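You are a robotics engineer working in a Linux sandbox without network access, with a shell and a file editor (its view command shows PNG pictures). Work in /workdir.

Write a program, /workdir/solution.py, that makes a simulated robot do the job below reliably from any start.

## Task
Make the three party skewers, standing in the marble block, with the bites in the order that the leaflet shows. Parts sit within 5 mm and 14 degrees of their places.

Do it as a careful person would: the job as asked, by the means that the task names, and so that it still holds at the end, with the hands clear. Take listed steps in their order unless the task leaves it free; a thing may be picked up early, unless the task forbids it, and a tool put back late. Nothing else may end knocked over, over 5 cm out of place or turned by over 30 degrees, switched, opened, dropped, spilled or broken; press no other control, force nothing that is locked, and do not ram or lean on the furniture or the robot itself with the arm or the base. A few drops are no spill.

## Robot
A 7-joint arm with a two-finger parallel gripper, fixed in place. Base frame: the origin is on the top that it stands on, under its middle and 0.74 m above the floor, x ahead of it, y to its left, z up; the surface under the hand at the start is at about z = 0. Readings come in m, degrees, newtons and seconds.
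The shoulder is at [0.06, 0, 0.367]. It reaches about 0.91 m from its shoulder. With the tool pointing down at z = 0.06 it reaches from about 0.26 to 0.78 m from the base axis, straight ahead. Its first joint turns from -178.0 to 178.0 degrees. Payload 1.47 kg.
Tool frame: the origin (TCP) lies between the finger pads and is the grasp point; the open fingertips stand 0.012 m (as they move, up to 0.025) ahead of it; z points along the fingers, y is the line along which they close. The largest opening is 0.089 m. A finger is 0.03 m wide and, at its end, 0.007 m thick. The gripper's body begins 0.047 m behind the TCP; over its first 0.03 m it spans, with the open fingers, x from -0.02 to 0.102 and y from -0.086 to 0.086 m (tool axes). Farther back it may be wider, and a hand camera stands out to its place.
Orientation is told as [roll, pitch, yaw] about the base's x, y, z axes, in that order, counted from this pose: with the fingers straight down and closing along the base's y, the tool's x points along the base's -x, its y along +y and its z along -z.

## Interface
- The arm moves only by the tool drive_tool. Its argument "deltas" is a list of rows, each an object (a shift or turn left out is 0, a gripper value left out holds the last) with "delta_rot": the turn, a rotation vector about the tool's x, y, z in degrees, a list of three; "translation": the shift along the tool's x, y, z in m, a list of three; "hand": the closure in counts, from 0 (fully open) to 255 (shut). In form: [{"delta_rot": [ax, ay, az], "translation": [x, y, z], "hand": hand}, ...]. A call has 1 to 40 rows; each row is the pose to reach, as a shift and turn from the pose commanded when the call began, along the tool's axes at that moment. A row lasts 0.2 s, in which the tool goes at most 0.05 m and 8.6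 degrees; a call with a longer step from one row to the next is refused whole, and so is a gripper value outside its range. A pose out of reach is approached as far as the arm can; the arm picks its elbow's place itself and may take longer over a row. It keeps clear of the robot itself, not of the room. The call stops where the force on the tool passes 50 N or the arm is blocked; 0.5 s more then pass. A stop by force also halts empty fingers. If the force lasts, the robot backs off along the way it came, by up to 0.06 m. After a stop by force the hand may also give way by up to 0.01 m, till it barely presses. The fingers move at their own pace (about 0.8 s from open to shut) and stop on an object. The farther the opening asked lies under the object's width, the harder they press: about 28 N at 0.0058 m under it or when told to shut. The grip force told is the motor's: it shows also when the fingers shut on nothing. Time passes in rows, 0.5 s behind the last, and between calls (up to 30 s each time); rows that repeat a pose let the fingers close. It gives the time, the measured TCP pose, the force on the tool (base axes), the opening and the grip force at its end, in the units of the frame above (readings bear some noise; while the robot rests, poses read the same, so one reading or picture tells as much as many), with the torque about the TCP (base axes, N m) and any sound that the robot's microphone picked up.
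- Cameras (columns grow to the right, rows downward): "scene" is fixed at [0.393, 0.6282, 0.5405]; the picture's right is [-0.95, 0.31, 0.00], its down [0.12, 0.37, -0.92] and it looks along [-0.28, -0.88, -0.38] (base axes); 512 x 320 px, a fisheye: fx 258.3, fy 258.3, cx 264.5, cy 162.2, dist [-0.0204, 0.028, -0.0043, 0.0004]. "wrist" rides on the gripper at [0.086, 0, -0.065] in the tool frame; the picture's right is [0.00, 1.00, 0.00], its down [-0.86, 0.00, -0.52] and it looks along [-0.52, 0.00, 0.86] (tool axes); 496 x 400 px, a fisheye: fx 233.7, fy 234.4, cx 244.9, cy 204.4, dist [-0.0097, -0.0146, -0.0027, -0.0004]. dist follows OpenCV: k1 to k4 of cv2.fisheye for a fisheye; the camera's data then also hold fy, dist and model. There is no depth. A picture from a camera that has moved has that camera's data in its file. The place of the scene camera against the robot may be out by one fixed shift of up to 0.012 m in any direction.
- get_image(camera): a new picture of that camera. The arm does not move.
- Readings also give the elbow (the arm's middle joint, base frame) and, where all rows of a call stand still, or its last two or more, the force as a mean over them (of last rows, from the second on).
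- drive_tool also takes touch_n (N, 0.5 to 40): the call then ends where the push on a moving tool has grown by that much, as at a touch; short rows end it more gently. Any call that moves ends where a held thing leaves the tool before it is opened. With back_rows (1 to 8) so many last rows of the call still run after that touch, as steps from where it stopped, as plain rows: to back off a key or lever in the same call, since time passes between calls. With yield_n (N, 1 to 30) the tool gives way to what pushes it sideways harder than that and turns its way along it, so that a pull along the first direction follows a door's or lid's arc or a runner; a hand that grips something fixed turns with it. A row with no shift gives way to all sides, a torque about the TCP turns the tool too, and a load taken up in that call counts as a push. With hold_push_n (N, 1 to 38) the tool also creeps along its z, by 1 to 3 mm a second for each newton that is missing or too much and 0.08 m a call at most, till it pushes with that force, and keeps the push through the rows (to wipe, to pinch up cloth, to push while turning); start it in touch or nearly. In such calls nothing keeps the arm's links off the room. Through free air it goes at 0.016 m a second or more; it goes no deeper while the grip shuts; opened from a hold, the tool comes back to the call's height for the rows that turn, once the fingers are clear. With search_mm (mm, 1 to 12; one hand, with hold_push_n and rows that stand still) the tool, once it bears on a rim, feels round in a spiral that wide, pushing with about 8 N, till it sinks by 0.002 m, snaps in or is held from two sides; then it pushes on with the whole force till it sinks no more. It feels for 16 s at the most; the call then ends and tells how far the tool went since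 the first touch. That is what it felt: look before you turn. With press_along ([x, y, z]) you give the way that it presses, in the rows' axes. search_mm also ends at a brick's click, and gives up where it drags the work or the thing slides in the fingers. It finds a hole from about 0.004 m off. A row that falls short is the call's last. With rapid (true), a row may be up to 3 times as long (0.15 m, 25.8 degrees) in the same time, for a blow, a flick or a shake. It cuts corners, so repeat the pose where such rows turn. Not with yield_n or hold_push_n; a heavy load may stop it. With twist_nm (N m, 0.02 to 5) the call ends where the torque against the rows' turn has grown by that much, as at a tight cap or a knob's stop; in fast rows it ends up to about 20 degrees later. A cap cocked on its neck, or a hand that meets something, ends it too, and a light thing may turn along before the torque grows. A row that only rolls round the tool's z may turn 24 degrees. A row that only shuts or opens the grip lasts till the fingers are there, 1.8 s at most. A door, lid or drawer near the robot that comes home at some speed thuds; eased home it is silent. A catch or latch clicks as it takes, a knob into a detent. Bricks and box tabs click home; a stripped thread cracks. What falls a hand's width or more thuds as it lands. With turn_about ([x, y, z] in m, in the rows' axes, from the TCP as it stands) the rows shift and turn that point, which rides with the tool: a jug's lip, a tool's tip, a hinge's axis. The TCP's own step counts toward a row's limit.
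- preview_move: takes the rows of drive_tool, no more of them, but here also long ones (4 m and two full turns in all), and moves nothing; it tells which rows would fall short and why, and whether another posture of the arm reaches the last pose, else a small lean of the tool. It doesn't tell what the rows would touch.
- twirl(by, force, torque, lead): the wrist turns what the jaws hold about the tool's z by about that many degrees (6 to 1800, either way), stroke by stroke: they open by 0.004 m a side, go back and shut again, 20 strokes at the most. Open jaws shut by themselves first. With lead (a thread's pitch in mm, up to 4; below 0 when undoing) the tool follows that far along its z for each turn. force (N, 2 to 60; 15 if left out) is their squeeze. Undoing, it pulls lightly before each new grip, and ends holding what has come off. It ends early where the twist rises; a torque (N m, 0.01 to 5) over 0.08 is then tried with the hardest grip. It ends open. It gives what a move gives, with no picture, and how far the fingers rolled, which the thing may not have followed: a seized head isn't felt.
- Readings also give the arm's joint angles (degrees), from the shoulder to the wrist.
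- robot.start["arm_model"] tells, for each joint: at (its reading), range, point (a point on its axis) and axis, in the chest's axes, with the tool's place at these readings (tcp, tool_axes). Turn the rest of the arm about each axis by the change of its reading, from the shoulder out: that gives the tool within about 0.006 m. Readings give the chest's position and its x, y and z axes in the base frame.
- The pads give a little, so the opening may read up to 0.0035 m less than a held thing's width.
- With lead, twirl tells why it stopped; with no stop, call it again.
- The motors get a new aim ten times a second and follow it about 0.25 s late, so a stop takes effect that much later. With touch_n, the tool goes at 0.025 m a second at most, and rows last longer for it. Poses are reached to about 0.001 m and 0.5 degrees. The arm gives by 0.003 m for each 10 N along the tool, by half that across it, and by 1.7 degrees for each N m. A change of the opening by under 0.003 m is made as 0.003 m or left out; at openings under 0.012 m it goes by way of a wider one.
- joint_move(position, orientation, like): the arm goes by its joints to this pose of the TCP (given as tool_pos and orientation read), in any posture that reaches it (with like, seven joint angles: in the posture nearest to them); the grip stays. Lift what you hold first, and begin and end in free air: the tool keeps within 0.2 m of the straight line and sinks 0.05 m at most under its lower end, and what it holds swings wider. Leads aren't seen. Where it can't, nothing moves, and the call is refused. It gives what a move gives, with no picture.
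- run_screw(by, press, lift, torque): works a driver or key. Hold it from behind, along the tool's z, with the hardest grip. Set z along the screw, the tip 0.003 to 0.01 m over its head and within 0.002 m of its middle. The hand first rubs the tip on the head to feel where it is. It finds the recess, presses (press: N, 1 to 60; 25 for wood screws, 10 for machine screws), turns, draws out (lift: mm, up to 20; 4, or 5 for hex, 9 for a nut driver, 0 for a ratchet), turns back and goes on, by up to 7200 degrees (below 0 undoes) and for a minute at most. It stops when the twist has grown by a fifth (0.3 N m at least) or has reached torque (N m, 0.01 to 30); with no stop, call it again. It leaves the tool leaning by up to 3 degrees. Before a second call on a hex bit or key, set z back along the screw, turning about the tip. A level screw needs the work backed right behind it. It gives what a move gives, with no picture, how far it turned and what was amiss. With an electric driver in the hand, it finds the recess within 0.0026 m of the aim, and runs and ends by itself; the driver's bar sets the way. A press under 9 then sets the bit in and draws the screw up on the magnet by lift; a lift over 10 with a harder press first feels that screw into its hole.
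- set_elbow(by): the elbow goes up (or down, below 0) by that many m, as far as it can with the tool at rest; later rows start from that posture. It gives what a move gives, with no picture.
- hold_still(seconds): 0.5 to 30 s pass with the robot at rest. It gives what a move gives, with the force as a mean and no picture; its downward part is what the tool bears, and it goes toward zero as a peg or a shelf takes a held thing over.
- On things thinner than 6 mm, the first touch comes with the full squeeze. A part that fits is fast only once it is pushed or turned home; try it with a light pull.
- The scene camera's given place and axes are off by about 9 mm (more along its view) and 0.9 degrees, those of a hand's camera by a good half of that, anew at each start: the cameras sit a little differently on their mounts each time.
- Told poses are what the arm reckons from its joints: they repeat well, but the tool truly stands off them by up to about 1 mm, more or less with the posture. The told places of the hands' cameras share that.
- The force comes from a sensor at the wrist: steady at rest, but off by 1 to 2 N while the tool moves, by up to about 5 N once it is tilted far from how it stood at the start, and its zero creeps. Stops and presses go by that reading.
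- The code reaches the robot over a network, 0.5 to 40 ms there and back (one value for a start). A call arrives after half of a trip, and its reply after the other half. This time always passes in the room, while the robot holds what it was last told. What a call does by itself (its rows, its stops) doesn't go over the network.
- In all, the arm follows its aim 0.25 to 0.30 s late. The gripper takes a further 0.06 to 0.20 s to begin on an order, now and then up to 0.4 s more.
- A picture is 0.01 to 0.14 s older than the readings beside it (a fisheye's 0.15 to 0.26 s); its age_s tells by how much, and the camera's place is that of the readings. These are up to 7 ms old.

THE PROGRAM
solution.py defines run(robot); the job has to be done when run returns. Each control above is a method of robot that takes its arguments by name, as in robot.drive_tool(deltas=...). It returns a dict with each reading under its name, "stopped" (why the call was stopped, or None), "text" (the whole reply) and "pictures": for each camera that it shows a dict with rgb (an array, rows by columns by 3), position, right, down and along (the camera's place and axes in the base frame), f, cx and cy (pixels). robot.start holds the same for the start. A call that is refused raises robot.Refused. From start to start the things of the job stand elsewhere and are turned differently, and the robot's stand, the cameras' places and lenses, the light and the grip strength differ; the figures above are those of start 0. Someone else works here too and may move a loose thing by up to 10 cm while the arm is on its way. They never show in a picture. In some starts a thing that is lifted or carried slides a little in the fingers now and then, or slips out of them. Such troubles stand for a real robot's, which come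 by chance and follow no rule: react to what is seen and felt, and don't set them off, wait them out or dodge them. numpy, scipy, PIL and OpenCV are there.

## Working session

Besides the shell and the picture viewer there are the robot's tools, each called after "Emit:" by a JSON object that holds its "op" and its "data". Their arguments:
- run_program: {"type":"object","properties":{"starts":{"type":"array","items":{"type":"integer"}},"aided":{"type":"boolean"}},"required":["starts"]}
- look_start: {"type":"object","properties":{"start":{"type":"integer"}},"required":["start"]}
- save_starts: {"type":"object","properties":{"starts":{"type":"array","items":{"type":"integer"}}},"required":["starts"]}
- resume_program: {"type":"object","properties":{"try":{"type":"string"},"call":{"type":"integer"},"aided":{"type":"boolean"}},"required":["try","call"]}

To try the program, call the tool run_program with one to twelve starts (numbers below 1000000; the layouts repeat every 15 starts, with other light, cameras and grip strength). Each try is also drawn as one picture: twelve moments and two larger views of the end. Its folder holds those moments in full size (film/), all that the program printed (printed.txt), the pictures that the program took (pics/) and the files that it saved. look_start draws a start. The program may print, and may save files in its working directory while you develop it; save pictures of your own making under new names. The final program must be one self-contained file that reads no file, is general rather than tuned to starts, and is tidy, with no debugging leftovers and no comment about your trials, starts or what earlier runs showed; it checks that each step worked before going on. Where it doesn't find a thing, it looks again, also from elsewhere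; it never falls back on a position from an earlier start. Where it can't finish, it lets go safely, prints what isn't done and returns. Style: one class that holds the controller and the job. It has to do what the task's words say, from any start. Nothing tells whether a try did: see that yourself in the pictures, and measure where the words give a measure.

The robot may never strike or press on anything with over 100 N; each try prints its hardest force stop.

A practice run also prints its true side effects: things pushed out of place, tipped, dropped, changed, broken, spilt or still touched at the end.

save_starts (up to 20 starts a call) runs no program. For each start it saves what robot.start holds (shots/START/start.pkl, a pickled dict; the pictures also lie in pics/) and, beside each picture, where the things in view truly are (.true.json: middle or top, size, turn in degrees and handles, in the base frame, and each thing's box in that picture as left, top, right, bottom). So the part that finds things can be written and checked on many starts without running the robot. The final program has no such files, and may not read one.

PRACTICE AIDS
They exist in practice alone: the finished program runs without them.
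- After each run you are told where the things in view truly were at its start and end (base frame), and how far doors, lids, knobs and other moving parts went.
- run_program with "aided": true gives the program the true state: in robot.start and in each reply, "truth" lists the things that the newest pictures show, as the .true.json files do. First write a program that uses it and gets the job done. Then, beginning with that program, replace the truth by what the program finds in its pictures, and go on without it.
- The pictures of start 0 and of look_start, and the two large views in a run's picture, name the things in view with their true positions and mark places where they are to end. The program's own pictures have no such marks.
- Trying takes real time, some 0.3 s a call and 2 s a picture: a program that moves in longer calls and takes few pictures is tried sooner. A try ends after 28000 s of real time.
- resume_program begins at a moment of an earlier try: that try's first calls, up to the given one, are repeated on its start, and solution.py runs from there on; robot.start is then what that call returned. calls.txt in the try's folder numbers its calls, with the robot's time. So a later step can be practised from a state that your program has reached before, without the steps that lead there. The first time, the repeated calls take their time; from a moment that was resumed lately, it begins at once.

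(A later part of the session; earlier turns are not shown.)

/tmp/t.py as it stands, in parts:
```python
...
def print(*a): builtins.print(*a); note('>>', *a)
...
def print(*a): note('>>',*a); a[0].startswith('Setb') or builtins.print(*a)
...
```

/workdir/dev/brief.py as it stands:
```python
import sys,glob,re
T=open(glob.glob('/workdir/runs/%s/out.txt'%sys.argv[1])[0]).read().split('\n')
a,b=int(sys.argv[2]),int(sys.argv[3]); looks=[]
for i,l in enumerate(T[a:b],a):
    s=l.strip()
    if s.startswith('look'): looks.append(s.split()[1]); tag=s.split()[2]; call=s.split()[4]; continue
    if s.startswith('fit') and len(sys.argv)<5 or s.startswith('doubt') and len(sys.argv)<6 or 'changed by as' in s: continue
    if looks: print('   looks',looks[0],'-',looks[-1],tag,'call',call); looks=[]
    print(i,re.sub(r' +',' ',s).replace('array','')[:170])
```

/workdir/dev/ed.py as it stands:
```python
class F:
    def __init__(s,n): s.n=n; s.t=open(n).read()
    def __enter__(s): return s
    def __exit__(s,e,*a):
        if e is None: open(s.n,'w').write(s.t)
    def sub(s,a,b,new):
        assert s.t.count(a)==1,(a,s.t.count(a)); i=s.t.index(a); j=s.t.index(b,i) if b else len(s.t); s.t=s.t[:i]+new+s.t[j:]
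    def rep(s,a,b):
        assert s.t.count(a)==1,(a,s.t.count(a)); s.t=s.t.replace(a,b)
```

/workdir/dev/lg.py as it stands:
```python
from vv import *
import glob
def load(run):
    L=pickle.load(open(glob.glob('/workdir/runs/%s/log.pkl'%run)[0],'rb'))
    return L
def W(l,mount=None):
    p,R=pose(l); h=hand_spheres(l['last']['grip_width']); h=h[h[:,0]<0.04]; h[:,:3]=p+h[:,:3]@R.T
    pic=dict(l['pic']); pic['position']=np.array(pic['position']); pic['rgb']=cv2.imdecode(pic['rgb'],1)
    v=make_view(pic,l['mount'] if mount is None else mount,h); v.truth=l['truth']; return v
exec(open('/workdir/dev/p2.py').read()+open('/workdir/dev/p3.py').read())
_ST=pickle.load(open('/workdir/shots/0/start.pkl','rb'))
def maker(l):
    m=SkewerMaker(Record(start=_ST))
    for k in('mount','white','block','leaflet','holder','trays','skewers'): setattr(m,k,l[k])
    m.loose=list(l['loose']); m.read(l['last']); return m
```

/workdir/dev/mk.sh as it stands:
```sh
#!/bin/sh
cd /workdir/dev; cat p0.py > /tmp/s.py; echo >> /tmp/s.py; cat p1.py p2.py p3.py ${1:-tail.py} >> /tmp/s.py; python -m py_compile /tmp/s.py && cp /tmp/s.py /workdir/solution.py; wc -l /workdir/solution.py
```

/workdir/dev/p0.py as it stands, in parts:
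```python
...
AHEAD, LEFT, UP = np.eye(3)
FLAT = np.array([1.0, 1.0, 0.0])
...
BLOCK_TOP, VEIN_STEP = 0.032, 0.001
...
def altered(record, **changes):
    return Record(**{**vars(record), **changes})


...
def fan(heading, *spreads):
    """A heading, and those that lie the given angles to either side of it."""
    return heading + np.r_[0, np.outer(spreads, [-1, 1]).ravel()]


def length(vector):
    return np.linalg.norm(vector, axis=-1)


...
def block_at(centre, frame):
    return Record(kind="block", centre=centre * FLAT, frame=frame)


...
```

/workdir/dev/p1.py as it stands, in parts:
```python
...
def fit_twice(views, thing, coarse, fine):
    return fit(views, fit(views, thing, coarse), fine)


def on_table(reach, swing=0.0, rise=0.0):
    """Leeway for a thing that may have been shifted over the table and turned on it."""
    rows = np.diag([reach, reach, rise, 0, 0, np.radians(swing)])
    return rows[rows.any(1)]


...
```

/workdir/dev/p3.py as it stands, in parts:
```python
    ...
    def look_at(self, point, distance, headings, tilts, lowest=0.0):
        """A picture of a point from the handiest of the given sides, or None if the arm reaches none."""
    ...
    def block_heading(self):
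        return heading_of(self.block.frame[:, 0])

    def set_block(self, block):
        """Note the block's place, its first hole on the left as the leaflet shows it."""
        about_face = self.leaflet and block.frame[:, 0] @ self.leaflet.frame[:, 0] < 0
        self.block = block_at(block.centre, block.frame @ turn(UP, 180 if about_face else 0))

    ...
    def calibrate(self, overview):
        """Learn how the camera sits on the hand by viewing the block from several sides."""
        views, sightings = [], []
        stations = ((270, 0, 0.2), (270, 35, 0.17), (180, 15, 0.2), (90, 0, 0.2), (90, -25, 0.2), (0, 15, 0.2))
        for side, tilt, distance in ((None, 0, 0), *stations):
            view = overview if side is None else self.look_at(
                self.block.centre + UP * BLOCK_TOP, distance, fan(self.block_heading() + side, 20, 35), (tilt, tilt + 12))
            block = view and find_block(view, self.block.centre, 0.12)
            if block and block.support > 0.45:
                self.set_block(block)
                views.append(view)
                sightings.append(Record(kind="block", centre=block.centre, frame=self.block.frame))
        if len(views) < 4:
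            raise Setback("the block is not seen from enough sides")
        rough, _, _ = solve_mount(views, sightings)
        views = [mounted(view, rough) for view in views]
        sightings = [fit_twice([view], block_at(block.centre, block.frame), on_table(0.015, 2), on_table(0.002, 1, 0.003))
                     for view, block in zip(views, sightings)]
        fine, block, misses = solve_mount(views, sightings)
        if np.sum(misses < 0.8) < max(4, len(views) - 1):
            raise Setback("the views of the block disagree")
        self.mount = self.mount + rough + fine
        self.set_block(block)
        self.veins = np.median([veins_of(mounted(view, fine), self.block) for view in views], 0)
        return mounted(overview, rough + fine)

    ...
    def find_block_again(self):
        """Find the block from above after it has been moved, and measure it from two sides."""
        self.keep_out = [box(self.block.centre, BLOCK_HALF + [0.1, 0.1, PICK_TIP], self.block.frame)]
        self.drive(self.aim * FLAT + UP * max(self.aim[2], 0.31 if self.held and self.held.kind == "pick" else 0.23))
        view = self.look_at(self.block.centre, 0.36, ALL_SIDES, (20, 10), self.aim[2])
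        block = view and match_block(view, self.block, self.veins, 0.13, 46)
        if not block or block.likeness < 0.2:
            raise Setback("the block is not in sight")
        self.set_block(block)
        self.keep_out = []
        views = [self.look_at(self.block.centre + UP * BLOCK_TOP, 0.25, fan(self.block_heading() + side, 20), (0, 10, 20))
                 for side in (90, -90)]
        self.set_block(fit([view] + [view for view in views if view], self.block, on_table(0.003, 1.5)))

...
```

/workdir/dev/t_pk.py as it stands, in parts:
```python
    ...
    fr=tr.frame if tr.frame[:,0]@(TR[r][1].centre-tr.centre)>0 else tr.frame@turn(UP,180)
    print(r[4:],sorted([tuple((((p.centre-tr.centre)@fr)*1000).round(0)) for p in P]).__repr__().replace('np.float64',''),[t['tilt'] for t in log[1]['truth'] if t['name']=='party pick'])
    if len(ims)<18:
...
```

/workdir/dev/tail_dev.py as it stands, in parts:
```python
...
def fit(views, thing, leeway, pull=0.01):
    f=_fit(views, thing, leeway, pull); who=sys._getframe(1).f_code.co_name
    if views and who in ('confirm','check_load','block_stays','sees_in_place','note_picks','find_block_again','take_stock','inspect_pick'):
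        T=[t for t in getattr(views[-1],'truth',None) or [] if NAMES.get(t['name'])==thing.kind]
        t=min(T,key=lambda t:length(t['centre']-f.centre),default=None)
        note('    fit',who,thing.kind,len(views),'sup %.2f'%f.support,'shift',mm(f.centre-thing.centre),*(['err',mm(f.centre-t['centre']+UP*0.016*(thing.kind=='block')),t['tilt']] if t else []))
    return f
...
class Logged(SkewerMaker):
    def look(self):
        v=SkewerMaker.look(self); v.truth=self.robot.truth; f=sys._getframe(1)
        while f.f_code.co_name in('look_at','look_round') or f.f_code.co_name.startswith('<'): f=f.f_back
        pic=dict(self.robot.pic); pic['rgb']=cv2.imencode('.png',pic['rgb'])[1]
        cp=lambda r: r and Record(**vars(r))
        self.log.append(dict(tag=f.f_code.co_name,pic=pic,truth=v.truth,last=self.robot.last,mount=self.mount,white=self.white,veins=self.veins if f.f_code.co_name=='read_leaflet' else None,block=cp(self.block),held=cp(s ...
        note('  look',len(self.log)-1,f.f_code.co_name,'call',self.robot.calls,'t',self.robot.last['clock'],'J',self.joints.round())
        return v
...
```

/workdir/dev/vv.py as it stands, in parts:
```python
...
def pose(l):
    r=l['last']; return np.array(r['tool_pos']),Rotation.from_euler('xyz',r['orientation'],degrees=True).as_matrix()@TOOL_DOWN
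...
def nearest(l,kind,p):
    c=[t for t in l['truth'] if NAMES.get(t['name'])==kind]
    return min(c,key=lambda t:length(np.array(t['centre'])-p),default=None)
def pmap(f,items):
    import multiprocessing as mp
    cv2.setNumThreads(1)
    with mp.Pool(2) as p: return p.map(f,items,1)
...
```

```bash
cd /workdir/dev && python - <<'E'
from ed import F
with F('p3.py') as f:
    f.rep('''            view = overview if side is None else self.look_at(
                self.block.centre + UP * BLOCK_TOP, distance, fan(self.block_heading() + side, 20, 35), (tilt, tilt + 12))
''','''            view = overview if side is None else self.look_at_block(side, distance, (tilt, tilt + 12))
''')
    f.rep('''        sightings = [fit_twice([view], block_at(block.centre, block.frame), on_table(0.015, 2), on_table(0.002, 1, 0.003))
                     for view, block in zip(views, sightings)]
''','''        leeways = on_table(0.015, 2), on_table(0.002, 1, 0.003)
        sightings = [fit_twice([view], block_at(seen.centre, seen.frame), *leeways) for view, seen in zip(views, sightings)]
''')
    f.sub('''        views = [self.look_at(self.block.centre + UP * BLOCK_TOP, 0.25''','''        self.set_block(fit([view] + [view''','''        views = [self.look_at_block(side, 0.25, (0, 10, 20)) for side in (90, -90)]
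''')
    f.rep('''    def set_block(self, block):''','''    def look_at_block(self, side, distance, tilts):
        return self.look_at(self.block.centre + UP * BLOCK_TOP, distance, fan(self.block_heading() + side, 20, 35), tilts)

    def set_block(self, block):''')
    f.rep('''        return self.look_at(self.block.centre + UP * BLOCK_TOP, distance, fan(self.block_heading() + side, 20, 35), tilts)
''','''        headings = fan(self.block_heading() + side, 20, 35)
        return self.look_at(self.block.centre + UP * BLOCK_TOP, distance, headings, tilts)
''')
    f.rep('''        sightings = [fit_twice([view], block_at(seen.centre, seen.frame), *leeways) for view, seen in zip(views, sightings)]
''','''        sightings = [fit_twice([view], block_at(seen.centre, seen.frame), *leeways)
                     for view, seen in zip(views, sightings)]
''')
E
sed -i "s/in('look_at','look_round')/in('look_at','look_round','look_at_block')/" tail_dev.py
python t1.py | sed 's/np.float64//g; s/array//g' | cut -c1-100 | head -5; ./mk.sh tail_dev.py
```

```text
025_start203 [17, 18, 19] like 0.40 sup 0.39 [0.27 0.31 0.01] err [-0.31  0.28 -0.88](46, -38, ([-18
025_start203 [21, 22, 23] like 0.11 sup 0.24 [0.29 0.32 0.04] err [21.94  7.08 23.65]
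025_start203 [24, 25] like 0.37 sup 0.33 [0.27 0.31 0.01] err [ 5.94 -3.72  1.09]
025_start203 [26, 27, 28, 29] like 0.39 sup 0.47 [0.27 0.31 0.01] err [-0.64  1.03 -0.24](45, -38, (
025_start203 [40, 41, 42, 43] like 0.35 sup 0.44 [0.27 0.31 0.01] err [ 0.41  0.22 -0.72](44, -38, (
1640 /workdir/solution.py
```

Emit:
{"op": "run_program", "data": {"starts": [215,216,217,218,219,220,221,222], "aided": true}}

```text
start 215: the program ran to its end; ended at 766 s after 554 calls; force stops 0; side effects: none; picture: runs/028_start215/film.png
truly, at the start (base frame, m): marble block middle [0.471, -0.07, 0.016], turned -44.0 degrees; party pick middle [0.317, 0.216, 0.074], turned -41.0 degrees; cucumber chunk middle [0.249, 0.049, 0.012], turned -41.0 degrees; mozzarella pearl middle [0.636, -0.289, 0.015], turned -42.0 degrees; pierced tomato middle [0.685, -0.333, 0.016], turned -42.0 degrees; queen olive middle [0.587, -0.245, 0.015], turned -42.0 degrees; party pick middle [0.362, 0.177, 0.074], turned -41.0 degrees; salami chunk middle [0.298, 0.006, 0.012], turned -41.0 degrees; cheddar cube middle [0.2, 0.093, 0.014], turned -41.0 degrees; cucumber chunk middle [0.355, 0.069, 0.012], turned -41.0 degrees; pierced tomato middle [0.648, -0.178, 0.016], turned -42.0 degrees; party pick middle [0.407, 0.137, 0.074], turned -41.0 degrees; cheddar cube middle [0.305, 0.113, 0.014], turned -41.0 degrees; salami chunk middle [0.256, 0.157, 0.012], turned -41.0 degrees; mozzarella pearl middle [0.746, -0.266, 0.015], turned -42.0 degrees; queen olive middle [0.697, -0.222, 0.015], turned -42.0 degrees
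truly, at the end (base frame, m): marble block middle [0.471, -0.07, 0.016], turned -44.0 degrees; cucumber chunk middle [0.471, -0.069, 0.092], turned -11.0 degrees; mozzarella pearl middle [0.42, -0.022, 0.075], turned -134.0 degrees; pierced tomato middle [0.47, -0.07, 0.112], turned -131.0 degrees; queen olive middle [0.42, -0.022, 0.12], turned -157.0 degrees; salami chunk middle [0.471, -0.07, 0.056], turned 50.0 degrees; cheddar cube middle [0.47, -0.07, 0.074], turned 46.0 degrees; cucumber chunk middle [0.42, -0.021, 0.056], turned -70.0 degrees; pierced tomato middle [0.42, -0.022, 0.098], turned -97.0 degrees; salami chunk middle [0.521, -0.118, 0.076], turned 35.0 degrees; mozzarella pearl middle [0.521, -0.118, 0.095], turned 132.0 degrees; queen olive middle [0.521, -0.118, 0.117], turned -68.0 degrees; party skewers leaflet middle [0.677, 0.113, 0.133], turned -46.0 degrees; pick tray middle [0.295, 0.102, 0.009], turned -41.0 degrees; bite tray middle [0.667, -0.256, 0.006], turned -42.0 degrees
Setback: the pick does not go in
Setback: the mozzarella is not where it was
Skewer 1: cucumber, mozzarella, tomato, olive
Skewer 2: salami, cheddar, cucumber, tomato
Skewer 3: cheddar, salami, mozzarella, olive

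start 216: the program ran to its end; ended at 638 s after 460 calls; force stops 0; side effects: none; picture: runs/028_start216/film.png
truly, at the start (base frame, m): marble block middle [0.456, 0.28, 0.016], turned -7.0 degrees; party pick middle [0.142, 0.394, 0.074], turned 2.0 degrees; cucumber chunk middle [0.206, 0.225, 0.012], turned 2.0 degrees; mozzarella pearl middle [0.701, 0.24, 0.015], turned -3.0 degrees; pierced tomato middle [0.767, 0.237, 0.016], turned -3.0 degrees; queen olive middle [0.635, 0.244, 0.015], turned -3.0 degrees; party pick middle [0.201, 0.395, 0.074], turned 2.0 degrees; salami chunk middle [0.272, 0.227, 0.012], turned 2.0 degrees; cheddar cube middle [0.14, 0.224, 0.014], turned 2.0 degrees; cucumber chunk middle [0.27, 0.312, 0.012], turned 2.0 degrees; pierced tomato middle [0.64, 0.334, 0.016], turned -3.0 degrees; party pick middle [0.261, 0.397, 0.074], turned 2.0 degrees; cheddar cube middle [0.204, 0.31, 0.014], turned 2.0 degrees; salami chunk middle [0.138, 0.309, 0.012], turned 2.0 degrees; mozzarella pearl middle [0.772, 0.327, 0.015], turned -3.0 degrees; queen olive middle [0.706, 0.33, 0.015], turned -3.0 degrees
truly, at the end (base frame, m): marble block middle [0.456, 0.28, 0.016], turned -7.0 degrees; cucumber chunk middle [0.455, 0.28, 0.092], turned -19.0 degrees; mozzarella pearl middle [0.386, 0.288, 0.075], turned -57.0 degrees; pierced tomato middle [0.457, 0.28, 0.112], turned -172.0 degrees; queen olive middle [0.386, 0.288, 0.12], turned -39.0 degrees; party pick middle [0.456, 0.28, 0.078], turned -64.0 degrees; salami chunk middle [0.456, 0.28, 0.056], turned 102.0 degrees; cheddar cube middle [0.457, 0.279, 0.074], turned -5.0 degrees; cucumber chunk middle [0.386, 0.288, 0.056], turned -63.0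 degrees; pierced tomato middle [0.386, 0.289, 0.098], turned -69.0 degrees; party pick middle [0.386, 0.288, 0.078], turned -62.0 degrees; cheddar cube middle [0.526, 0.272, 0.058], turned 83.0 degrees; salami chunk middle [0.525, 0.272, 0.076], turned -94.0 degrees; mozzarella pearl middle [0.526, 0.272, 0.095], turned -115.0 degrees; queen olive middle [0.526, 0.272, 0.117], turned -72.0 degrees; party skewers leaflet middle [0.461, 0.558, 0.133], turned -5.0 degrees
Skewer 1: cucumber, mozzarella, tomato, olive
Skewer 2: salami, cheddar, cucumber, tomato
Skewer 3: cheddar, salami, mozzarella, olive

start 217: the program ran to its end; ended at 624 s after 449 calls; force stops 0; side effects: none; picture: runs/028_start217/film.png
truly, at the start (base frame, m): marble block middle [0.422, -0.053, 0.016], turned -43.0 degrees; party pick middle [0.295, 0.265, 0.074], turned -43.0 degrees; cucumber chunk middle [0.222, 0.1, 0.012], turned -43.0 degrees; mozzarella pearl middle [0.609, -0.247, 0.015], turned -45.0 degrees; pierced tomato middle [0.655, -0.293, 0.016], turned -45.0 degrees; queen olive middle [0.562, -0.2, 0.015], turned -45.0 degrees; party pick middle [0.338, 0.224, 0.074], turned -43.0 degrees; salami chunk middle [0.27, 0.055, 0.012], turned -43.0 degrees; cheddar cube middle [0.174, 0.146, 0.014], turned -43.0 degrees; cucumber chunk middle [0.328, 0.117, 0.012], turned -43.0 degrees; pierced tomato middle [0.626, -0.136, 0.016], turned -45.0 degrees; party pick middle [0.382, 0.183, 0.074], turned -43.0 degrees; cheddar cube middle [0.28, 0.162, 0.014], turned -43.0 degrees; salami chunk middle [0.232, 0.207, 0.012], turned -43.0 degrees; mozzarella pearl middle [0.719, -0.23, 0.015], turned -45.0 degrees; queen olive middle [0.672, -0.183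, 0.015], turned -45.0 degrees
truly, at the end (base frame, m): marble block middle [0.422, -0.053, 0.016], turned -43.0 degrees; cucumber chunk middle [0.422, -0.053, 0.092], turned -26.0 degrees; mozzarella pearl middle [0.37, -0.005, 0.075], turned -137.0 degrees; pierced tomato middle [0.421, -0.054, 0.112], turned -134.0 degrees; queen olive middle [0.371, -0.004, 0.12], turned -148.0 degrees; salami chunk middle [0.421, -0.054, 0.056], turned 3.0 degrees; cheddar cube middle [0.421, -0.054, 0.074], turned -43.0 degrees; cucumber chunk middle [0.371, -0.005, 0.056], turned 39.0 degrees; pierced tomato middle [0.371, -0.005, 0.098], turned -100.0 degrees; cheddar cube middle [0.472, -0.102, 0.058], turned -44.0 degrees; salami chunk middle [0.472, -0.102, 0.076], turned -116.0 degrees; mozzarella pearl middle [0.472, -0.102, 0.095], turned -134.0 degrees; queen olive middle [0.472, -0.102, 0.117], turned -69.0 degrees; party skewers leaflet middle [0.636, 0.139, 0.133], turned -44.0 degrees; pick tray middle [0.27, 0.151, 0.009], turned -43.0 degrees; bite tray middle [0.641, -0.215, 0.006], turned -45.0 degrees
Skewer 1: cucumber, mozzarella, tomato, olive
Skewer 2: salami, cheddar, cucumber, tomato
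Skewer 3: cheddar, salami, mozzarella, olive

start 218: the program ran to its end; ended at 636 s after 445 calls; force stops 0; side effects: none; picture: runs/028_start218/film.png
truly, at the start (base frame, m): marble block middle [0.286, 0.146, 0.016], turned -114.0 degrees; party pick middle [0.362, 0.495, 0.074], turned -84.0 degrees; cucumber chunk middle [0.2, 0.416, 0.012], turned -84.0 degrees; mozzarella pearl middle [0.241, -0.127, 0.015], turned -85.0 degrees; pierced tomato middle [0.247, -0.193, 0.016], turned -85.0 degrees; queen olive middle [0.235, -0.061, 0.015], turned -85.0 degrees; party pick middle [0.368, 0.435, 0.074], turned -84.0 degrees; salami chunk middle [0.207, 0.351, 0.012], turned -84.0 degrees; cheddar cube middle [0.192, 0.482, 0.014], turned -84.0 degrees; cucumber chunk middle [0.291, 0.36, 0.012], turned -84.0 degrees; pierced tomato middle [0.325, -0.053, 0.016], turned -85.0 degrees; party pick middle [0.375, 0.376, 0.074], turned -84.0 degrees; cheddar cube middle [0.284, 0.426, 0.014], turned -84.0 degrees; salami chunk middle [0.277, 0.492, 0.012], turned -84.0 degrees; mozzarella pearl middle [0.336, -0.185, 0.015], turned -85.0 degrees; queen olive middle [0.331, -0.119, 0.015], turned -85.0 degrees
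truly, at the end (base frame, m): marble block middle [0.286, 0.146, 0.016], turned -114.0 degrees; cucumber chunk middle [0.285, 0.147, 0.092], turned -106.0 degrees; mozzarella pearl middle [0.314, 0.211, 0.075], turned -20.0 degrees; pierced tomato middle [0.285, 0.146, 0.112], turned -34.0 degrees; queen olive middle [0.314, 0.211, 0.12], turned -46.0 degrees; salami chunk middle [0.286, 0.146, 0.056], turned -1.0 degrees; cheddar cube middle [0.286, 0.147, 0.074], turned -113.0 degrees; cucumber chunk middle [0.314, 0.21, 0.056], turned -49.0 degrees; pierced tomato middle [0.314, 0.21, 0.098], turned -17.0 degrees; cheddar cube middle [0.258, 0.081, 0.058], turned -108.0 degrees; salami chunk middle [0.257, 0.082, 0.076], turned 131.0 degrees; mozzarella pearl middle [0.257, 0.081, 0.095], turned -32.0 degrees; queen olive middle [0.257, 0.082, 0.117], turned -32.0 degrees; party skewers leaflet middle [0.556, 0.147, 0.133], turned -92.0 degrees; bite tray middle [0.286, -0.123, 0.006], turned -85.0 degrees; pick tray middle [0.269, 0.424, 0.009], turned -84.0 degrees
Skewer 1: cucumber, mozzarella, tomato, olive
Skewer 2: salami, cheddar, cucumber, tomato
Skewer 3: cheddar, salami, mozzarella, olive

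start 219: the program ran to its end; ended at 621 s after 450 calls; force stops 0; side effects: none; picture: runs/028_start219/film.png
truly, at the start (base frame, m): marble block middle [0.438, -0.062, 0.016], turned -61.0 degrees; party pick middle [0.311, 0.236, 0.074], turned -44.0 degrees; cucumber chunk middle [0.235, 0.072, 0.012], turned -44.0 degrees; mozzarella pearl middle [0.611, -0.258, 0.015], turned -47.0 degrees; pierced tomato middle [0.657, -0.306, 0.016], turned -47.0 degrees; queen olive middle [0.566, -0.21, 0.015], turned -47.0 degrees; party pick middle [0.354, 0.194, 0.074], turned -44.0 degrees; salami chunk middle [0.283, 0.026, 0.012], turned -44.0 degrees; cheddar cube middle [0.188, 0.118, 0.014], turned -44.0 degrees; cucumber chunk middle [0.342, 0.087, 0.012], turned -44.0 degrees; pierced tomato middle [0.631, -0.148, 0.016], turned -47.0 degrees; party pick middle [0.397, 0.152, 0.074], turned -44.0 degrees; cheddar cube middle [0.295, 0.133, 0.014], turned -44.0 degrees; salami chunk middle [0.247, 0.179, 0.012], turned -44.0 degrees; mozzarella pearl middle [0.722, -0.244, 0.015], turned -47.0 degrees; queen olive middle [0.676, -0.196, 0.015], turned -47.0 degrees
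truly, at the end (base frame, m): marble block middle [0.438, -0.062, 0.016], turned -61.0 degrees; party pick middle [0.472, -0.124, 0.078], turned -45.0 degrees; cucumber chunk middle [0.438, -0.062, 0.092], turned -31.0 degrees; mozzarella pearl middle [0.405, 0.0, 0.075], turned -141.0 degrees; pierced tomato middle [0.438, -0.062, 0.112], turned -153.0 degrees; queen olive middle [0.404, -0.001, 0.12], turned -108.0 degrees; party pick middle [0.438, -0.062, 0.078], turned -118.0 degrees; salami chunk middle [0.438, -0.062, 0.056], turned 46.0 degrees; cheddar cube middle [0.439, -0.062, 0.074], turned -62.0 degrees; cucumber chunk middle [0.405, -0.001, 0.056], turned 25.0 degrees; pierced tomato middle [0.405, -0.001, 0.098], turned -103.0 degrees; cheddar cube middle [0.472, -0.124, 0.058], turned -61.0 degrees; salami chunk middle [0.472, -0.124, 0.076], turned -166.0 degrees; mozzarella pearl middle [0.471, -0.124, 0.095], turned -153.0 degrees; queen olive middle [0.472, -0.124, 0.117], turned -92.0 degrees; party skewers leaflet middle [0.638, 0.166, 0.133], turned -44.0 degrees
Skewer 1: cucumber, mozzarella, tomato, olive
Skewer 2: salami, cheddar, cucumber, tomato
Skewer 3: cheddar, salami, mozzarella, olive

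start 220: the program ran to its end; ended at 695 s after 495 calls; force stops 0; side effects: none; picture: runs/028_start220/film.png
truly, at the start (base frame, m): marble block middle [0.437, -0.067, 0.016], turned -51.0 degrees; party pick middle [0.301, 0.238, 0.074], turned -48.0 degrees; cucumber chunk middle [0.214, 0.08, 0.012], turned -48.0 degrees; mozzarella pearl middle [0.61, -0.267, 0.015], turned -46.0 degrees; pierced tomato middle [0.656, -0.315, 0.016], turned -46.0 degrees; queen olive middle [0.565, -0.219, 0.015], turned -46.0 degrees; party pick middle [0.341, 0.193, 0.074], turned -48.0 degrees; salami chunk middle [0.258, 0.031, 0.012], turned -48.0 degrees; cheddar cube middle [0.17, 0.129, 0.014], turned -48.0 degrees; cucumber chunk middle [0.322, 0.088, 0.012], turned -48.0 degrees; pierced tomato middle [0.63, -0.157, 0.016], turned -46.0 degrees; party pick middle [0.381, 0.149, 0.074], turned -48.0 degrees; cheddar cube middle [0.278, 0.137, 0.014], turned -48.0 degrees; salami chunk middle [0.234, 0.186, 0.012], turned -48.0 degrees; mozzarella pearl middle [0.721, -0.253, 0.015], turned -46.0 degrees; queen olive middle [0.675, -0.205, 0.015], turned -46.0 degrees
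truly, at the end (base frame, m): marble block middle [0.437, -0.067, 0.016], turned -51.0 degrees; cucumber chunk middle [0.437, -0.066, 0.092], turned -39.0 degrees; mozzarella pearl middle [0.392, -0.012, 0.075], turned -144.0 degrees; pierced tomato middle [0.436, -0.067, 0.112], turned -143.0 degrees; salami chunk middle [0.437, -0.066, 0.056], turned 35.0 degrees; cucumber chunk middle [0.392, -0.012, 0.056], turned 21.0 degrees; pierced tomato middle [0.392, -0.013, 0.098], turned -110.0 degrees; cheddar cube middle [0.481, -0.121, 0.058], turned 129.0 degrees; salami chunk middle [0.481, -0.121, 0.076], turned -128.0 degrees; mozzarella pearl middle [0.481, -0.121, 0.095], turned -143.0 degrees; queen olive middle [0.48, -0.121, 0.117], turned -74.0 degrees; party skewers leaflet middle [0.647, 0.139, 0.133], turned -41.0 degrees; bite tray middle [0.643, -0.236, 0.006], turned -46.0 degrees; pick tray middle [0.266, 0.127, 0.009], turned -48.0 degrees
Setback: the cheddar is not in the fingers
Skewer 1: cucumber, mozzarella, tomato, olive
Skewer 2: salami, cheddar, cucumber, tomato
Skewer 3: cheddar, salami, mozzarella, olive

start 221: the program ran to its end; ended at 617 s after 450 calls; force stops 0; side effects: none; picture: runs/028_start221/film.png
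truly, at the start (base frame, m): marble block middle [0.472, -0.086, 0.016], turned -57.0 degrees; party pick middle [0.309, 0.223, 0.074], turned -40.0 degrees; cucumber chunk middle [0.246, 0.054, 0.012], turned -40.0 degrees; mozzarella pearl middle [0.644, -0.282, 0.015], turned -45.0 degrees; pierced tomato middle [0.691, -0.329, 0.016], turned -45.0 degrees; queen olive middle [0.598, -0.235, 0.015], turned -45.0 degrees; party pick middle [0.355, 0.185, 0.074], turned -40.0 degrees; salami chunk middle [0.296, 0.012, 0.012], turned -40.0 degrees; cheddar cube middle [0.195, 0.097, 0.014], turned -40.0 degrees; cucumber chunk middle [0.351, 0.077, 0.012], turned -40.0 degrees; pierced tomato middle [0.661, -0.172, 0.016], turned -45.0 degrees; party pick middle [0.401, 0.146, 0.074], turned -40.0 degrees; cheddar cube middle [0.3, 0.119, 0.014], turned -40.0 degrees; salami chunk middle [0.25, 0.162, 0.012], turned -40.0 degrees; mozzarella pearl middle [0.754, -0.265, 0.015], turned -45.0 degrees; queen olive middle [0.708, -0.219, 0.015], turned -45.0 degrees
truly, at the end (base frame, m): marble block middle [0.472, -0.086, 0.016], turned -57.0 degrees; cucumber chunk middle [0.471, -0.085, 0.092], turned -23.0 degrees; mozzarella pearl middle [0.433, -0.027, 0.075], turned -152.0 degrees; pierced tomato middle [0.471, -0.086, 0.112], turned -147.0 degrees; queen olive middle [0.432, -0.027, 0.12], turned -87.0 degrees; cucumber chunk middle [0.433, -0.026, 0.056], turned 24.0 degrees; pierced tomato middle [0.432, -0.027, 0.098], turned -114.0 degrees; mozzarella pearl middle [0.51, -0.144, 0.095], turned -147.0 degrees; queen olive middle [0.509, -0.144, 0.117], turned -83.0 degrees; party skewers leaflet middle [0.67, 0.111, 0.133], turned -43.0 degrees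; bite tray middle [0.676, -0.25, 0.006], turned -45.0 degrees; pick tray middle [0.291, 0.108, 0.009], turned -40.0 degrees
Skewer 1: cucumber, mozzarella, tomato, olive
Skewer 2: salami, cheddar, cucumber, tomato
Skewer 3: cheddar, salami, mozzarella, olive

start 222: the program ran to its end; ended at 662 s after 471 calls; force stops 0; side effects: none; picture: runs/028_start222/film.png
truly, at the start (base frame, m): marble block middle [0.279, -0.334, 0.016], turned -102.0 degrees; party pick middle [0.401, -0.035, 0.074], turned -90.0 degrees; cucumber chunk middle [0.231, -0.095, 0.012], turned -90.0 degrees; mozzarella pearl middle [0.243, -0.626, 0.015], turned -85.0 degrees; pierced tomato middle [0.249, -0.691, 0.016], turned -85.0 degrees; queen olive middle [0.237, -0.56, 0.015], turned -85.0 degrees; party pick middle [0.401, -0.095, 0.074], turned -90.0 degrees; salami chunk middle [0.231, -0.161, 0.012], turned -90.0 degrees; cheddar cube middle [0.231, -0.029, 0.014], turned -90.0 degrees; cucumber chunk middle [0.316, -0.161, 0.012], turned -90.0 degrees; pierced tomato middle [0.327, -0.552, 0.016], turned -85.0 degrees; party pick middle [0.401, -0.155, 0.074], turned -90.0 degrees; cheddar cube middle [0.316, -0.095, 0.014], turned -90.0 degrees; salami chunk middle [0.316, -0.029, 0.012], turned -90.0 degrees; mozzarella pearl middle [0.338, -0.684, 0.015], turned -85.0 degrees; queen olive middle [0.333, -0.618, 0.015], turned -85.0 degrees
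truly, at the end (base frame, m): marble block middle [0.279, -0.334, 0.016], turned -102.0 degrees; cucumber chunk middle [0.28, -0.334, 0.092], turned -74.0 degrees; mozzarella pearl middle [0.294, -0.266, 0.075], turned 172.0 degrees; pierced tomato middle [0.279, -0.334, 0.112], turned 173.0 degrees; queen olive middle [0.294, -0.266, 0.12], turned 171.0 degrees; salami chunk middle [0.279, -0.334, 0.056], turned -147.0 degrees; cheddar cube middle [0.279, -0.334, 0.074], turned -102.0 degrees; cucumber chunk middle [0.294, -0.266, 0.056], turned -133.0 degrees; pierced tomato middle [0.294, -0.265, 0.098], turned -154.0 degrees; cheddar cube middle [0.265, -0.402, 0.058], turned -12.0 degrees; salami chunk middle [0.264, -0.402, 0.076], turned -28.0 degrees; mozzarella pearl middle [0.265, -0.402, 0.095], turned 173.0 degrees; queen olive middle [0.264, -0.402, 0.117], turned -125.0 degrees; party skewers leaflet middle [0.556, -0.367, 0.133], turned -88.0 degrees; pick tray middle [0.301, -0.095, 0.009], turned -90.0 degrees; bite tray middle [0.288, -0.622, 0.006], turned -85.0 degrees
Setback: the salami is not where it was
Skewer 1: cucumber, mozzarella, tomato, olive
Skewer 2: salami, cheddar, cucumber, tomato
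Skewer 3: cheddar, salami, mozzarella, olive
```

```bash
cd /workdir/dev && n=$(grep -n "does not go in" ../runs/028_start215/out.txt | cut -d: -f1); sed -n "$((n-26)),$((n+45))p" ../runs/028_start215/out.txt | cut -c1-175 | sed 's/the force on the tool changed by as much a//'; grep -h mount ../runs/028_start215/out.txt; for d in ../runs/028*; do echo $d $(grep -c "changed by" $d/out.txt); done
```

```text
    fit sees_in_place pick 1 sup 0.52 shift [ 0.1 -0.3  0.7] err [-0.5 -1.   0.7] 0
STEP pick 2 0
  look 24 look_at_holder call 95 t 126.9 J [ 27. -12.   1. 153.  -5.  43. 139.]
    fit inspect_pick pick 1 sup 0.55 shift [ 0.2 -0.3  0. ] err [-0.1  0.2  0. ] 0
   inspected 1 pick [0.3169 0.2162 0.074 ] like 1.00 sup 0.55 lean 0 err [-0.1  0.2  0. ] 0
  plan pick [0.3169 0.2162 0.074 ] (0, 'lean 0', array([ 0.,  0., 57.]), 0.4)
  look 25 take call 99 t 134.0 J [ 42. -12.  -2. 155.  -1.  37. -79.]
    fit confirm pick 2 sup 0.55 shift [-0.1 -0.4  0. ] err [-0.2 -0.2  0. ] 0
    fit confirm pick 1 sup 0.56 shift [ 0.  -0.4  0. ] err [-0.2 -0.5  0. ] 0
  look 26 take call 102 t 138.3 J [ 42.  -0.  -2. 157.  -0.  24. -80.]
    fit confirm pick 3 sup 0.55 shift [-0.1  0.   0. ] err [-0.3 -0.1  0. ] 0
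    fit confirm pick 1 sup 0.55 shift [ 0.  -0.1  0. ] err [-0.2 -0.2  0. ] 0
   grip 0.0 0.004 25.7
  look 27 place call 108 t 145.7 J [-14.  13.  -1. 126.   0.  40. -61.]
    fit check_load pick 1 sup 0.35 shift [ 0.  -0.  -3.8] err [-0.5 -1.  18.1] 0
   !! 110 149.4 stopped in row 5:  [] [0.5213, -0.1191, 0.1566] [0.1, -0.2, 0.2] 0.0037 26.0
   !! 113 152.8 stopped in row 5:  [] [0.5203, -0.1199, 0.1564] [0.3, 0.2, 0.3] 0.0037 25.6
   !! 116 156.2 stopped in row 5:  [] [0.5224, -0.1181, 0.156] [0.2, 0.3, 0.3] 0.0037 25.2
   !! 119 159.6 stopped in row 5:  [] [0.5226, -0.1197, 0.1557] [-0.4, 0.1, 0.3] 0.004 25.2
   !! 122 163.0 stopped in row 5:  [] [0.5203, -0.1182, 0.1555] [0.1, -0.1, 0.4] 0.0037 25.3
   !! 125 166.4 stopped in row 5:  [] [0.5217, -0.1206, 0.1552] [-0.2, 0.5, 0.4] 0.0037 25.6
   !! 128 170.0 stopped in row 6:  [] [0.521, -0.1171, 0.1553] [0.2, -0.1, 0.2] 0.0037 26.2
   !! 131 173.4 stopped in row 5:  [] [0.5197, -0.119, 0.155] [0.4, 0.0, 0.1] 0.0037 25.3
   !! 134 176.9 stopped in row 6:  [] [0.5232, -0.119, 0.1547] [-0.2, 0.4, 0.5] 0.0037 25.8
   !! 137 180.3 stopped in row 6:  [] [0.5187, -0.1208, 0.1546] [0.0, 0.1, 0.4] 0.0037 25.7
   !! 140 183.9 stopped in row 6:  [] [0.5237, -0.1171, 0.1542] [-0.2, 0.0, -0.1] 0.0037 25.0
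>> Setback: the pick does not go in
STEP pick 2 1
  SET DOWN
   !! 144 191.4 stopped in row 11: the force on the tool changed by as much  [] [0.433, -0.1903, 0.1459] [-0.2, 0.1, 0.0] 0.0037 25.6
  look 28 look_at_holder call 150 t 199.6 J [ 31.  -8.   2. 151.   6.  33. -46.]
    fit note_picks pick 1 sup 0.14 shift [1.4 0.5 0. ] err [-12.4 157.3  -4. ] 0
    fit note_picks pick 1 sup 0.13 shift [1.6 1.9 0. ] err [-57.  198.6  -4. ] 0
    fit note_picks pick 1 sup 0.13 shift [3.1 1.8 0. ] err [-100.3  238.4   -4. ] 0
  look 29 sightings call 153 t 202.4 J [ -9.  -4.  -4. 139.  -8.  44. -86.]
  look 30 sightings call 156 t 207.4 J [-23.   1. -17. 134.   7.  46.  71.]
  look 31 sightings call 159 t 210.3 J [-31.  15.  -2. 115.   3.  54.  22.]
    stray 3 pick [ 0.4331 -0.1913  0.07  ] like 0.54 sup 0.55 lean 0 err [ 0.1 -1.3  0. ] 0
  look 32 inspect_pick call 162 t 218.7 J [-22.   4.   5. 134. -15.  45. -66.]
  look 33 inspect_pick call 165 t 223.9 J [-29.  -4.  -7. 146.  15.  35. 101.]
  look 34 inspect_pick call 168 t 226.6 J [-30.   3.  -8. 136.  15.  43.  71.]
  look 35 inspect_pick call 171 t 229.8 J [-28.  16.   0. 117.   1.  57.   2.]
    stray 4 pick [ 0.4327 -0.1915  0.07  ] like 0.59 sup 0.55 lean 0 err [-0.3 -1.5  0. ] 0
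   inspected 4 pick [ 0.4327 -0.1915  0.07  ] like 0.59 sup 0.55 lean 0 err [-0.3 -1.5  0. ] 0
  look 36 inspect_pick call 174 t 240.7 J [-20.   4.   4. 134. -14.  44. -66.]
  look 37 inspect_pick call 177 t 245.9 J [-29.  -4.  -8. 146.  15.  35. 102.]
  look 38 inspect_pick call 180 t 248.5 J [-29.   3.  -9. 136.  15.  43.  71.]
  look 39 inspect_pick call 183 t 251.8 J [-27.  16.  -1. 117.   1.  57.   2.]
    stray 4 pick [ 0.433  -0.1915  0.07  ] like 0.59 sup 0.56 lean 0 err [ 0.  -1.5  0. ] 0
   inspected 4 pick [ 0.433  -0.1915  0.07  ] like 0.59 sup 0.56 lean 0 err [ 0.  -1.5  0. ] 0
  plan pick [ 0.433  -0.1915  0.07  ] (0, 'lean 0', array([ 0.,  0., 57.]), 0.1)
  look 40 take call 187 t 264.2 J [-32.   4.   5. 138.  -0.  38. -72.]
    fit confirm pick 5 sup 0.54 shift [-0.1  0.1  0. ] err [-0.1 -1.4  0. ] 0
    fit confirm pick 1 sup 0.46 shift [-0.3 -0.3  0. ] err [-0.4 -1.7  0. ] 0
  look 41 take call 190 t 268.6 J [-27.  13.  -0. 140.   0.  27. -73.]
    fit confirm pick 6 sup 0.53 shift [-0.1 -0.1  0. ] err [-0.2 -1.4  0. ] 0
    fit confirm pick 1 sup 0.51 shift [-0.4 -0.3  0. ] err [-0.6 -1.8  0. ] 0
   grip 0.0 0.004 25.8
  look 42 place call 196 t 274.6 J [-14.  14.  -0. 126.   0.  41. -61.]
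    fit check_load pick 1 sup 0.42 shift [ 0.1 -0.1 -2. ] err [-0.9 -1.3 -1.9] 0
   !! 198 278.3 stopped in row 9:  [] [0.5217, -0.1187, 0.1346] [0.3, 0.3, 0.6] 0.004 25.4
  look 43 place call 200 t 279.4 J [-14.  20.  -0. 127.   0.  34. -61.]
  look 44 sees_in_place call 205 t 283.9 J [ -3.  24.  -1. 109. -13.  57. -42.]
    fit sees_in_place pick 1 sup 0.53 shift [0.  0.2 0.5] err [ 0.  -1.1  0.5] 0
STEP cucumber 0 0
  look 45 inspect_bite call 210 t 289.6 J [  -1.    1.   -2.  159.   52.   32. -141.]
   inspected 1 cucumber [0.3545 0.0691 0.012 ] like 0.65 sup 0.68 lean 0 err [-0.5  0.1 -0. ] 0 shade 0.96
  plan cucumber [0.3545 0.0691 0.012 ] (30, 'lean 30', array([-7. ,  0. , 22.5]), 6.4)
  look 46 take call 214 t 300.7 J [ 35.  16.  -3. 146. -37.  42. 155.]
    fit confirm cucumber 2 sup 0.71 shift [-0.1 -0.2  0. ] err [-0.6 -0.2 -0. ] 0
    fit confirm cucumber 1 sup 0.74 shift [-0.  -0.2  0. ] err [-0.6 -0.3 -0. ] 0
  look 47 take call 217 t 305.1 J [ 34.  25.  -8. 146. -47.  33. 161.]
  mount [ 0.9 -6.3 -3.7] [-0.44 -0.1   0.53] [0.35 0.54 0.62 0.35 0.22 0.76 0.23]
  mount [-0.2 -0.1  0.1] [-0.01  0.07  0.14] [0.16 0.43 0.61 0.34 0.31 0.37 0.31]
../runs/028_start215 16
../runs/028_start216 8
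../runs/028_start217 4
../runs/028_start218 4
../runs/028_start219 3
../runs/028_start220 3
../runs/028_start221 4
../runs/028_start222 9
```

```bash
cd /workdir/dev && cat > t_slide.py <<'E'
from lg import *
def job(run):
    L=load(run); out=[]
    for i,l in enumerate(L):
        h=l['held']
        if l['tag']=='place' and h and h.kind=='pick' and L[i-1]['tag']!='place' and l['truth']:
            p,R=pose(l); v=W(l); c=p+R@h.grip; t=nearest(l,'pick',c)
            if t is None or length((t['centre']-c)*FLAT)>0.02: continue
            side=np.r_[0.001*R[:,1],0,0,0]; row=[]
            for g in (0,-0.018):
                f=fit([v],altered(h,centre=c+UP*g,frame=R@h.in_hand),[np.r_[UP*0.01,0,0,0],side],pull=0.02); row+=[1000*(f.centre[2]-c[2]),f.support]
            out.append((run,i,h.tilt,1000*(t['centre'][2]-c[2]),*row))
    return out
runs=[d.split('/')[-2] for d in sorted(glob.glob('/workdir/runs/02[1-8]*/log.pkl'))]
R=sum(pmap(job,runs),[]); print(len(R))
for r in R:
    if abs(r[3])>2 or r[7]>r[5]-0.04 or abs(r[4]-r[3])>4: print('%s %d tilt %d true %.1f | near %.1f %.2f | far %.1f %.2f'%r)
E
python t_slide.py
```

```text
115
021_start201 15 tilt 0 true -0.4 | near 0.2 0.42 | far -4.8 0.39
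021_start203 22 tilt 10 true 0.4 | near -0.5 0.25 | far -9.6 0.23
021_start203 28 tilt 20 true -0.0 | near 4.2 0.26 | far -12.9 0.18
023_start202 27 tilt 0 true 0.2 | near -3.8 0.44 | far -17.6 0.35
023_start211 20 tilt 10 true -0.1 | near 2.3 0.29 | far -19.6 0.25
025_start203 142 tilt 64 true -1.4 | near 8.1 0.48 | far -20.9 0.40
025_start203 148 tilt 20 true -27.4 | near -3.0 0.24 | far -7.5 0.23
026_start203 98 tilt 64 true 0.3 | near 9.7 0.40 | far -14.1 0.41
026_start203 118 tilt 74 true 2.2 | near 1.2 0.57 | far -18.0 0.51
026_start207 62 tilt 84 true -0.4 | near -3.0 0.45 | far -16.8 0.42
027_start203 43 tilt 45 true 0.1 | near 0.4 0.16 | far -17.2 0.12
027_start203 62 tilt 64 true 0.2 | near 8.8 0.49 | far -17.9 0.34
027_start203 68 tilt 20 true -30.4 | near -2.0 0.13 | far -7.6 0.11
027_start207 95 tilt 32 true 1.2 | near 3.7 0.40 | far -10.1 0.39
027_start207 114 tilt 74 true -1.7 | near -2.1 0.50 | far -19.3 0.50
027_start207 137 tilt 0 true -0.6 | near -0.5 0.37 | far -15.0 0.35
027_start213 28 tilt 48 true -1.0 | near -6.7 0.31 | far -22.5 0.27
027_start213 62 tilt 53 true -2.1 | near 3.6 0.21 | far -19.5 0.11
027_start214 28 tilt 54 true 0.3 | near -0.0 0.13 | far -20.4 0.22
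027_start214 47 tilt 54 true 0.3 | near -8.6 0.20 | far -14.6 0.15
028_start215 27 tilt 0 true -21.9 | near -3.8 0.35 | far -22.8 0.45
028_start218 21 tilt 10 true 0.4 | near -0.1 0.35 | far -30.4 0.31
028_start222 15 tilt 0 true -0.1 | near 2.0 0.40 | far -12.7 0.36
```

```bash
cd /workdir/dev && python brief.py 025_start203 366 400 f | cut -c1-170;  python brief.py 027_start203 168 196 f | cut -c1-170
```

```text
366 inspected 1 pick [0.361 0.496 0.074] like 1.00 sup 0.55 lean 0 err [-1. 1. 0.] 0
367 plan pick [0.361 0.496 0.074] (20, 'lean 20', ([-14.4, 0. , 54.5]), 3.0)
   looks 146 - 146 take call 555
369 fit confirm pick 2 sup 0.49 shift [-0.4 -0. 0. ] err [-1.4 0.9 0. ] 0
370 fit confirm pick 1 sup 0.40 shift [0.3 0.2 0. ] err [-1.2 1.1 0. ] 0
   looks 147 - 147 take call 558
372 fit confirm pick 3 sup 0.44 shift [ 1.3 -0.4 0. ] err [-0.1 0.5 0. ] 0
373 fit confirm pick 1 sup 0.38 shift [ 0.3 -0.3 0. ] err [0.2 0.2 0. ] 0
374 grip 0.0 0.0039 25.0
375 DROP pick [0.2666 0.0836 0.1857]
   looks 148 - 148 place call 568
377 fit check_load pick 1 sup 0.23 shift [ 0.3 0.6 -2.3] err [-13.5 1.5 25.1] 6
   looks 149 - 150 sees_in_place call 577
380 fit sees_in_place pick 1 sup 0.08 shift [-1.7 0.2 1.4] err [ 53.6 -23.3 35.4] 85
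   looks 151 - 151 sees_in_place call 581
382 fit sees_in_place pick 1 sup 0.07 shift [-0.5 -0.5 -0.6] err [ 54.8 -23.9 33.4] 85
   looks 152 - 152 sees_in_place call 585
384 fit sees_in_place pick 1 sup 0.09 shift [ 2.2 1.2 -1.4] err [-26.5 -62.3 -1.4] 0
   looks 153 - 153 sees_in_place call 588
386 fit sees_in_place pick 1 sup 0.10 shift [ 2.3 1.2 -2.1] err [-26.4 -62.3 -2.1] 0
387 >> Setback: the pick is not on its seat
388 STEP pick 2 1
   looks 154 - 154 look_at_holder call 593
390 fit note_picks pick 1 sup 0.13 shift [3.6 1.8 0. ] err [ 63.8 168.3 -4. ] 0
391 fit note_picks pick 1 sup 0.14 shift [6. 1.4 0. ] err [ 59.8 227.6 -4. ] 0
392 fit note_picks pick 1 sup 0.14 shift [ 2.5 -0.7 0. ] err [ 49.7 285.1 -4. ] 0
   looks 155 - 157 sightings call 602
396 stray 3 pick [0.2015 0.1061 0.0433] like 0.75 sup 0.48 lean 86 err [-0.5 0.1 -0.7] 85
397 inspected None pick [0.2015 0.1061 0.0433] like 0.75 sup 0.48 lean 86 err [-0.5 0.1 -0.7] 85
   looks 65 - 65 look_at_holder call 273
169 fit inspect_pick pick 1 sup 0.47 shift [ 0.5 -0.6 0. ] err [-0.3 0.5 0. ] 0
170 inspected 1 pick [0.3617 0.4955 0.074 ] like 1.00 sup 0.47 lean 0 err [-0.3 0.5 0. ] 0
171 plan pick [0.3617 0.4955 0.074 ] (20, 'lean 20', ([-14.4, 0. , 54.5]), 3.0)
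   looks 66 - 66 take call 278
173 fit confirm pick 2 sup 0.44 shift [-0. -0.1 0. ] err [-0.4 0.4 0. ] 0
174 fit confirm pick 1 sup 0.42 shift [-1. 0.5 0. ] err [-1.4 0.9 0. ] 0
   looks 67 - 67 take call 281
176 fit confirm pick 3 sup 0.42 shift [-0.3 0.2 0. ] err [-0.7 0.6 0. ] 0
177 fit confirm pick 1 sup 0.39 shift [-0.2 0.3 0. ] err [-0.9 0.8 0. ] 0
178 grip 0.0 0.0039 25.6
179 DROP pick [0.2705 0.0826 0.187 ]
   looks 68 - 68 place call 291
181 fit check_load pick 1 sup 0.12 shift [ 0.1 0.3 -2.1] err [-17. -6.9 28.3] 17
182 fit check_load pick 1 sup 0.13 shift [ 0.1 0.2 -0.2] err [-17.1 -7. 30.2] 17
183 !! 292 454.6 stopped in row 2: the held thing left the tool; the commande [] [0.2627, 0.0804, 0.1656] [-0.9, -0.2, 0.6] 0.0 22.9
184 >> Setback: the pick is not in the fingers
185 STEP pick 2 1
   looks 69 - 69 sees_in_place call 297
187 fit sees_in_place pick 1 sup 0.11 shift [-3.2 0.6 2.8] err [ 27.1 -24.1 36.8] 85
   looks 70 - 70 sees_in_place call 300
189 fit sees_in_place pick 1 sup 0.14 shift [-0.1 -0.5 0.1] err [ 30.1 -25.1 34.1] 85
   looks 71 - 71 sees_in_place call 303
191 fit sees_in_place pick 1 sup 0.11 shift [-0.4 3.1 0.1] err [ 29.8 -21.6 34.1] 85
   looks 72 - 72 sees_in_place call 306
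193 fit sees_in_place pick 1 sup 0.10 shift [-3.1 0.4 2.5] err [ 27.1 -24.3 36.5] 85
194 >> Setback: the pick is not on its seat
195 STEP pick 2 2
```

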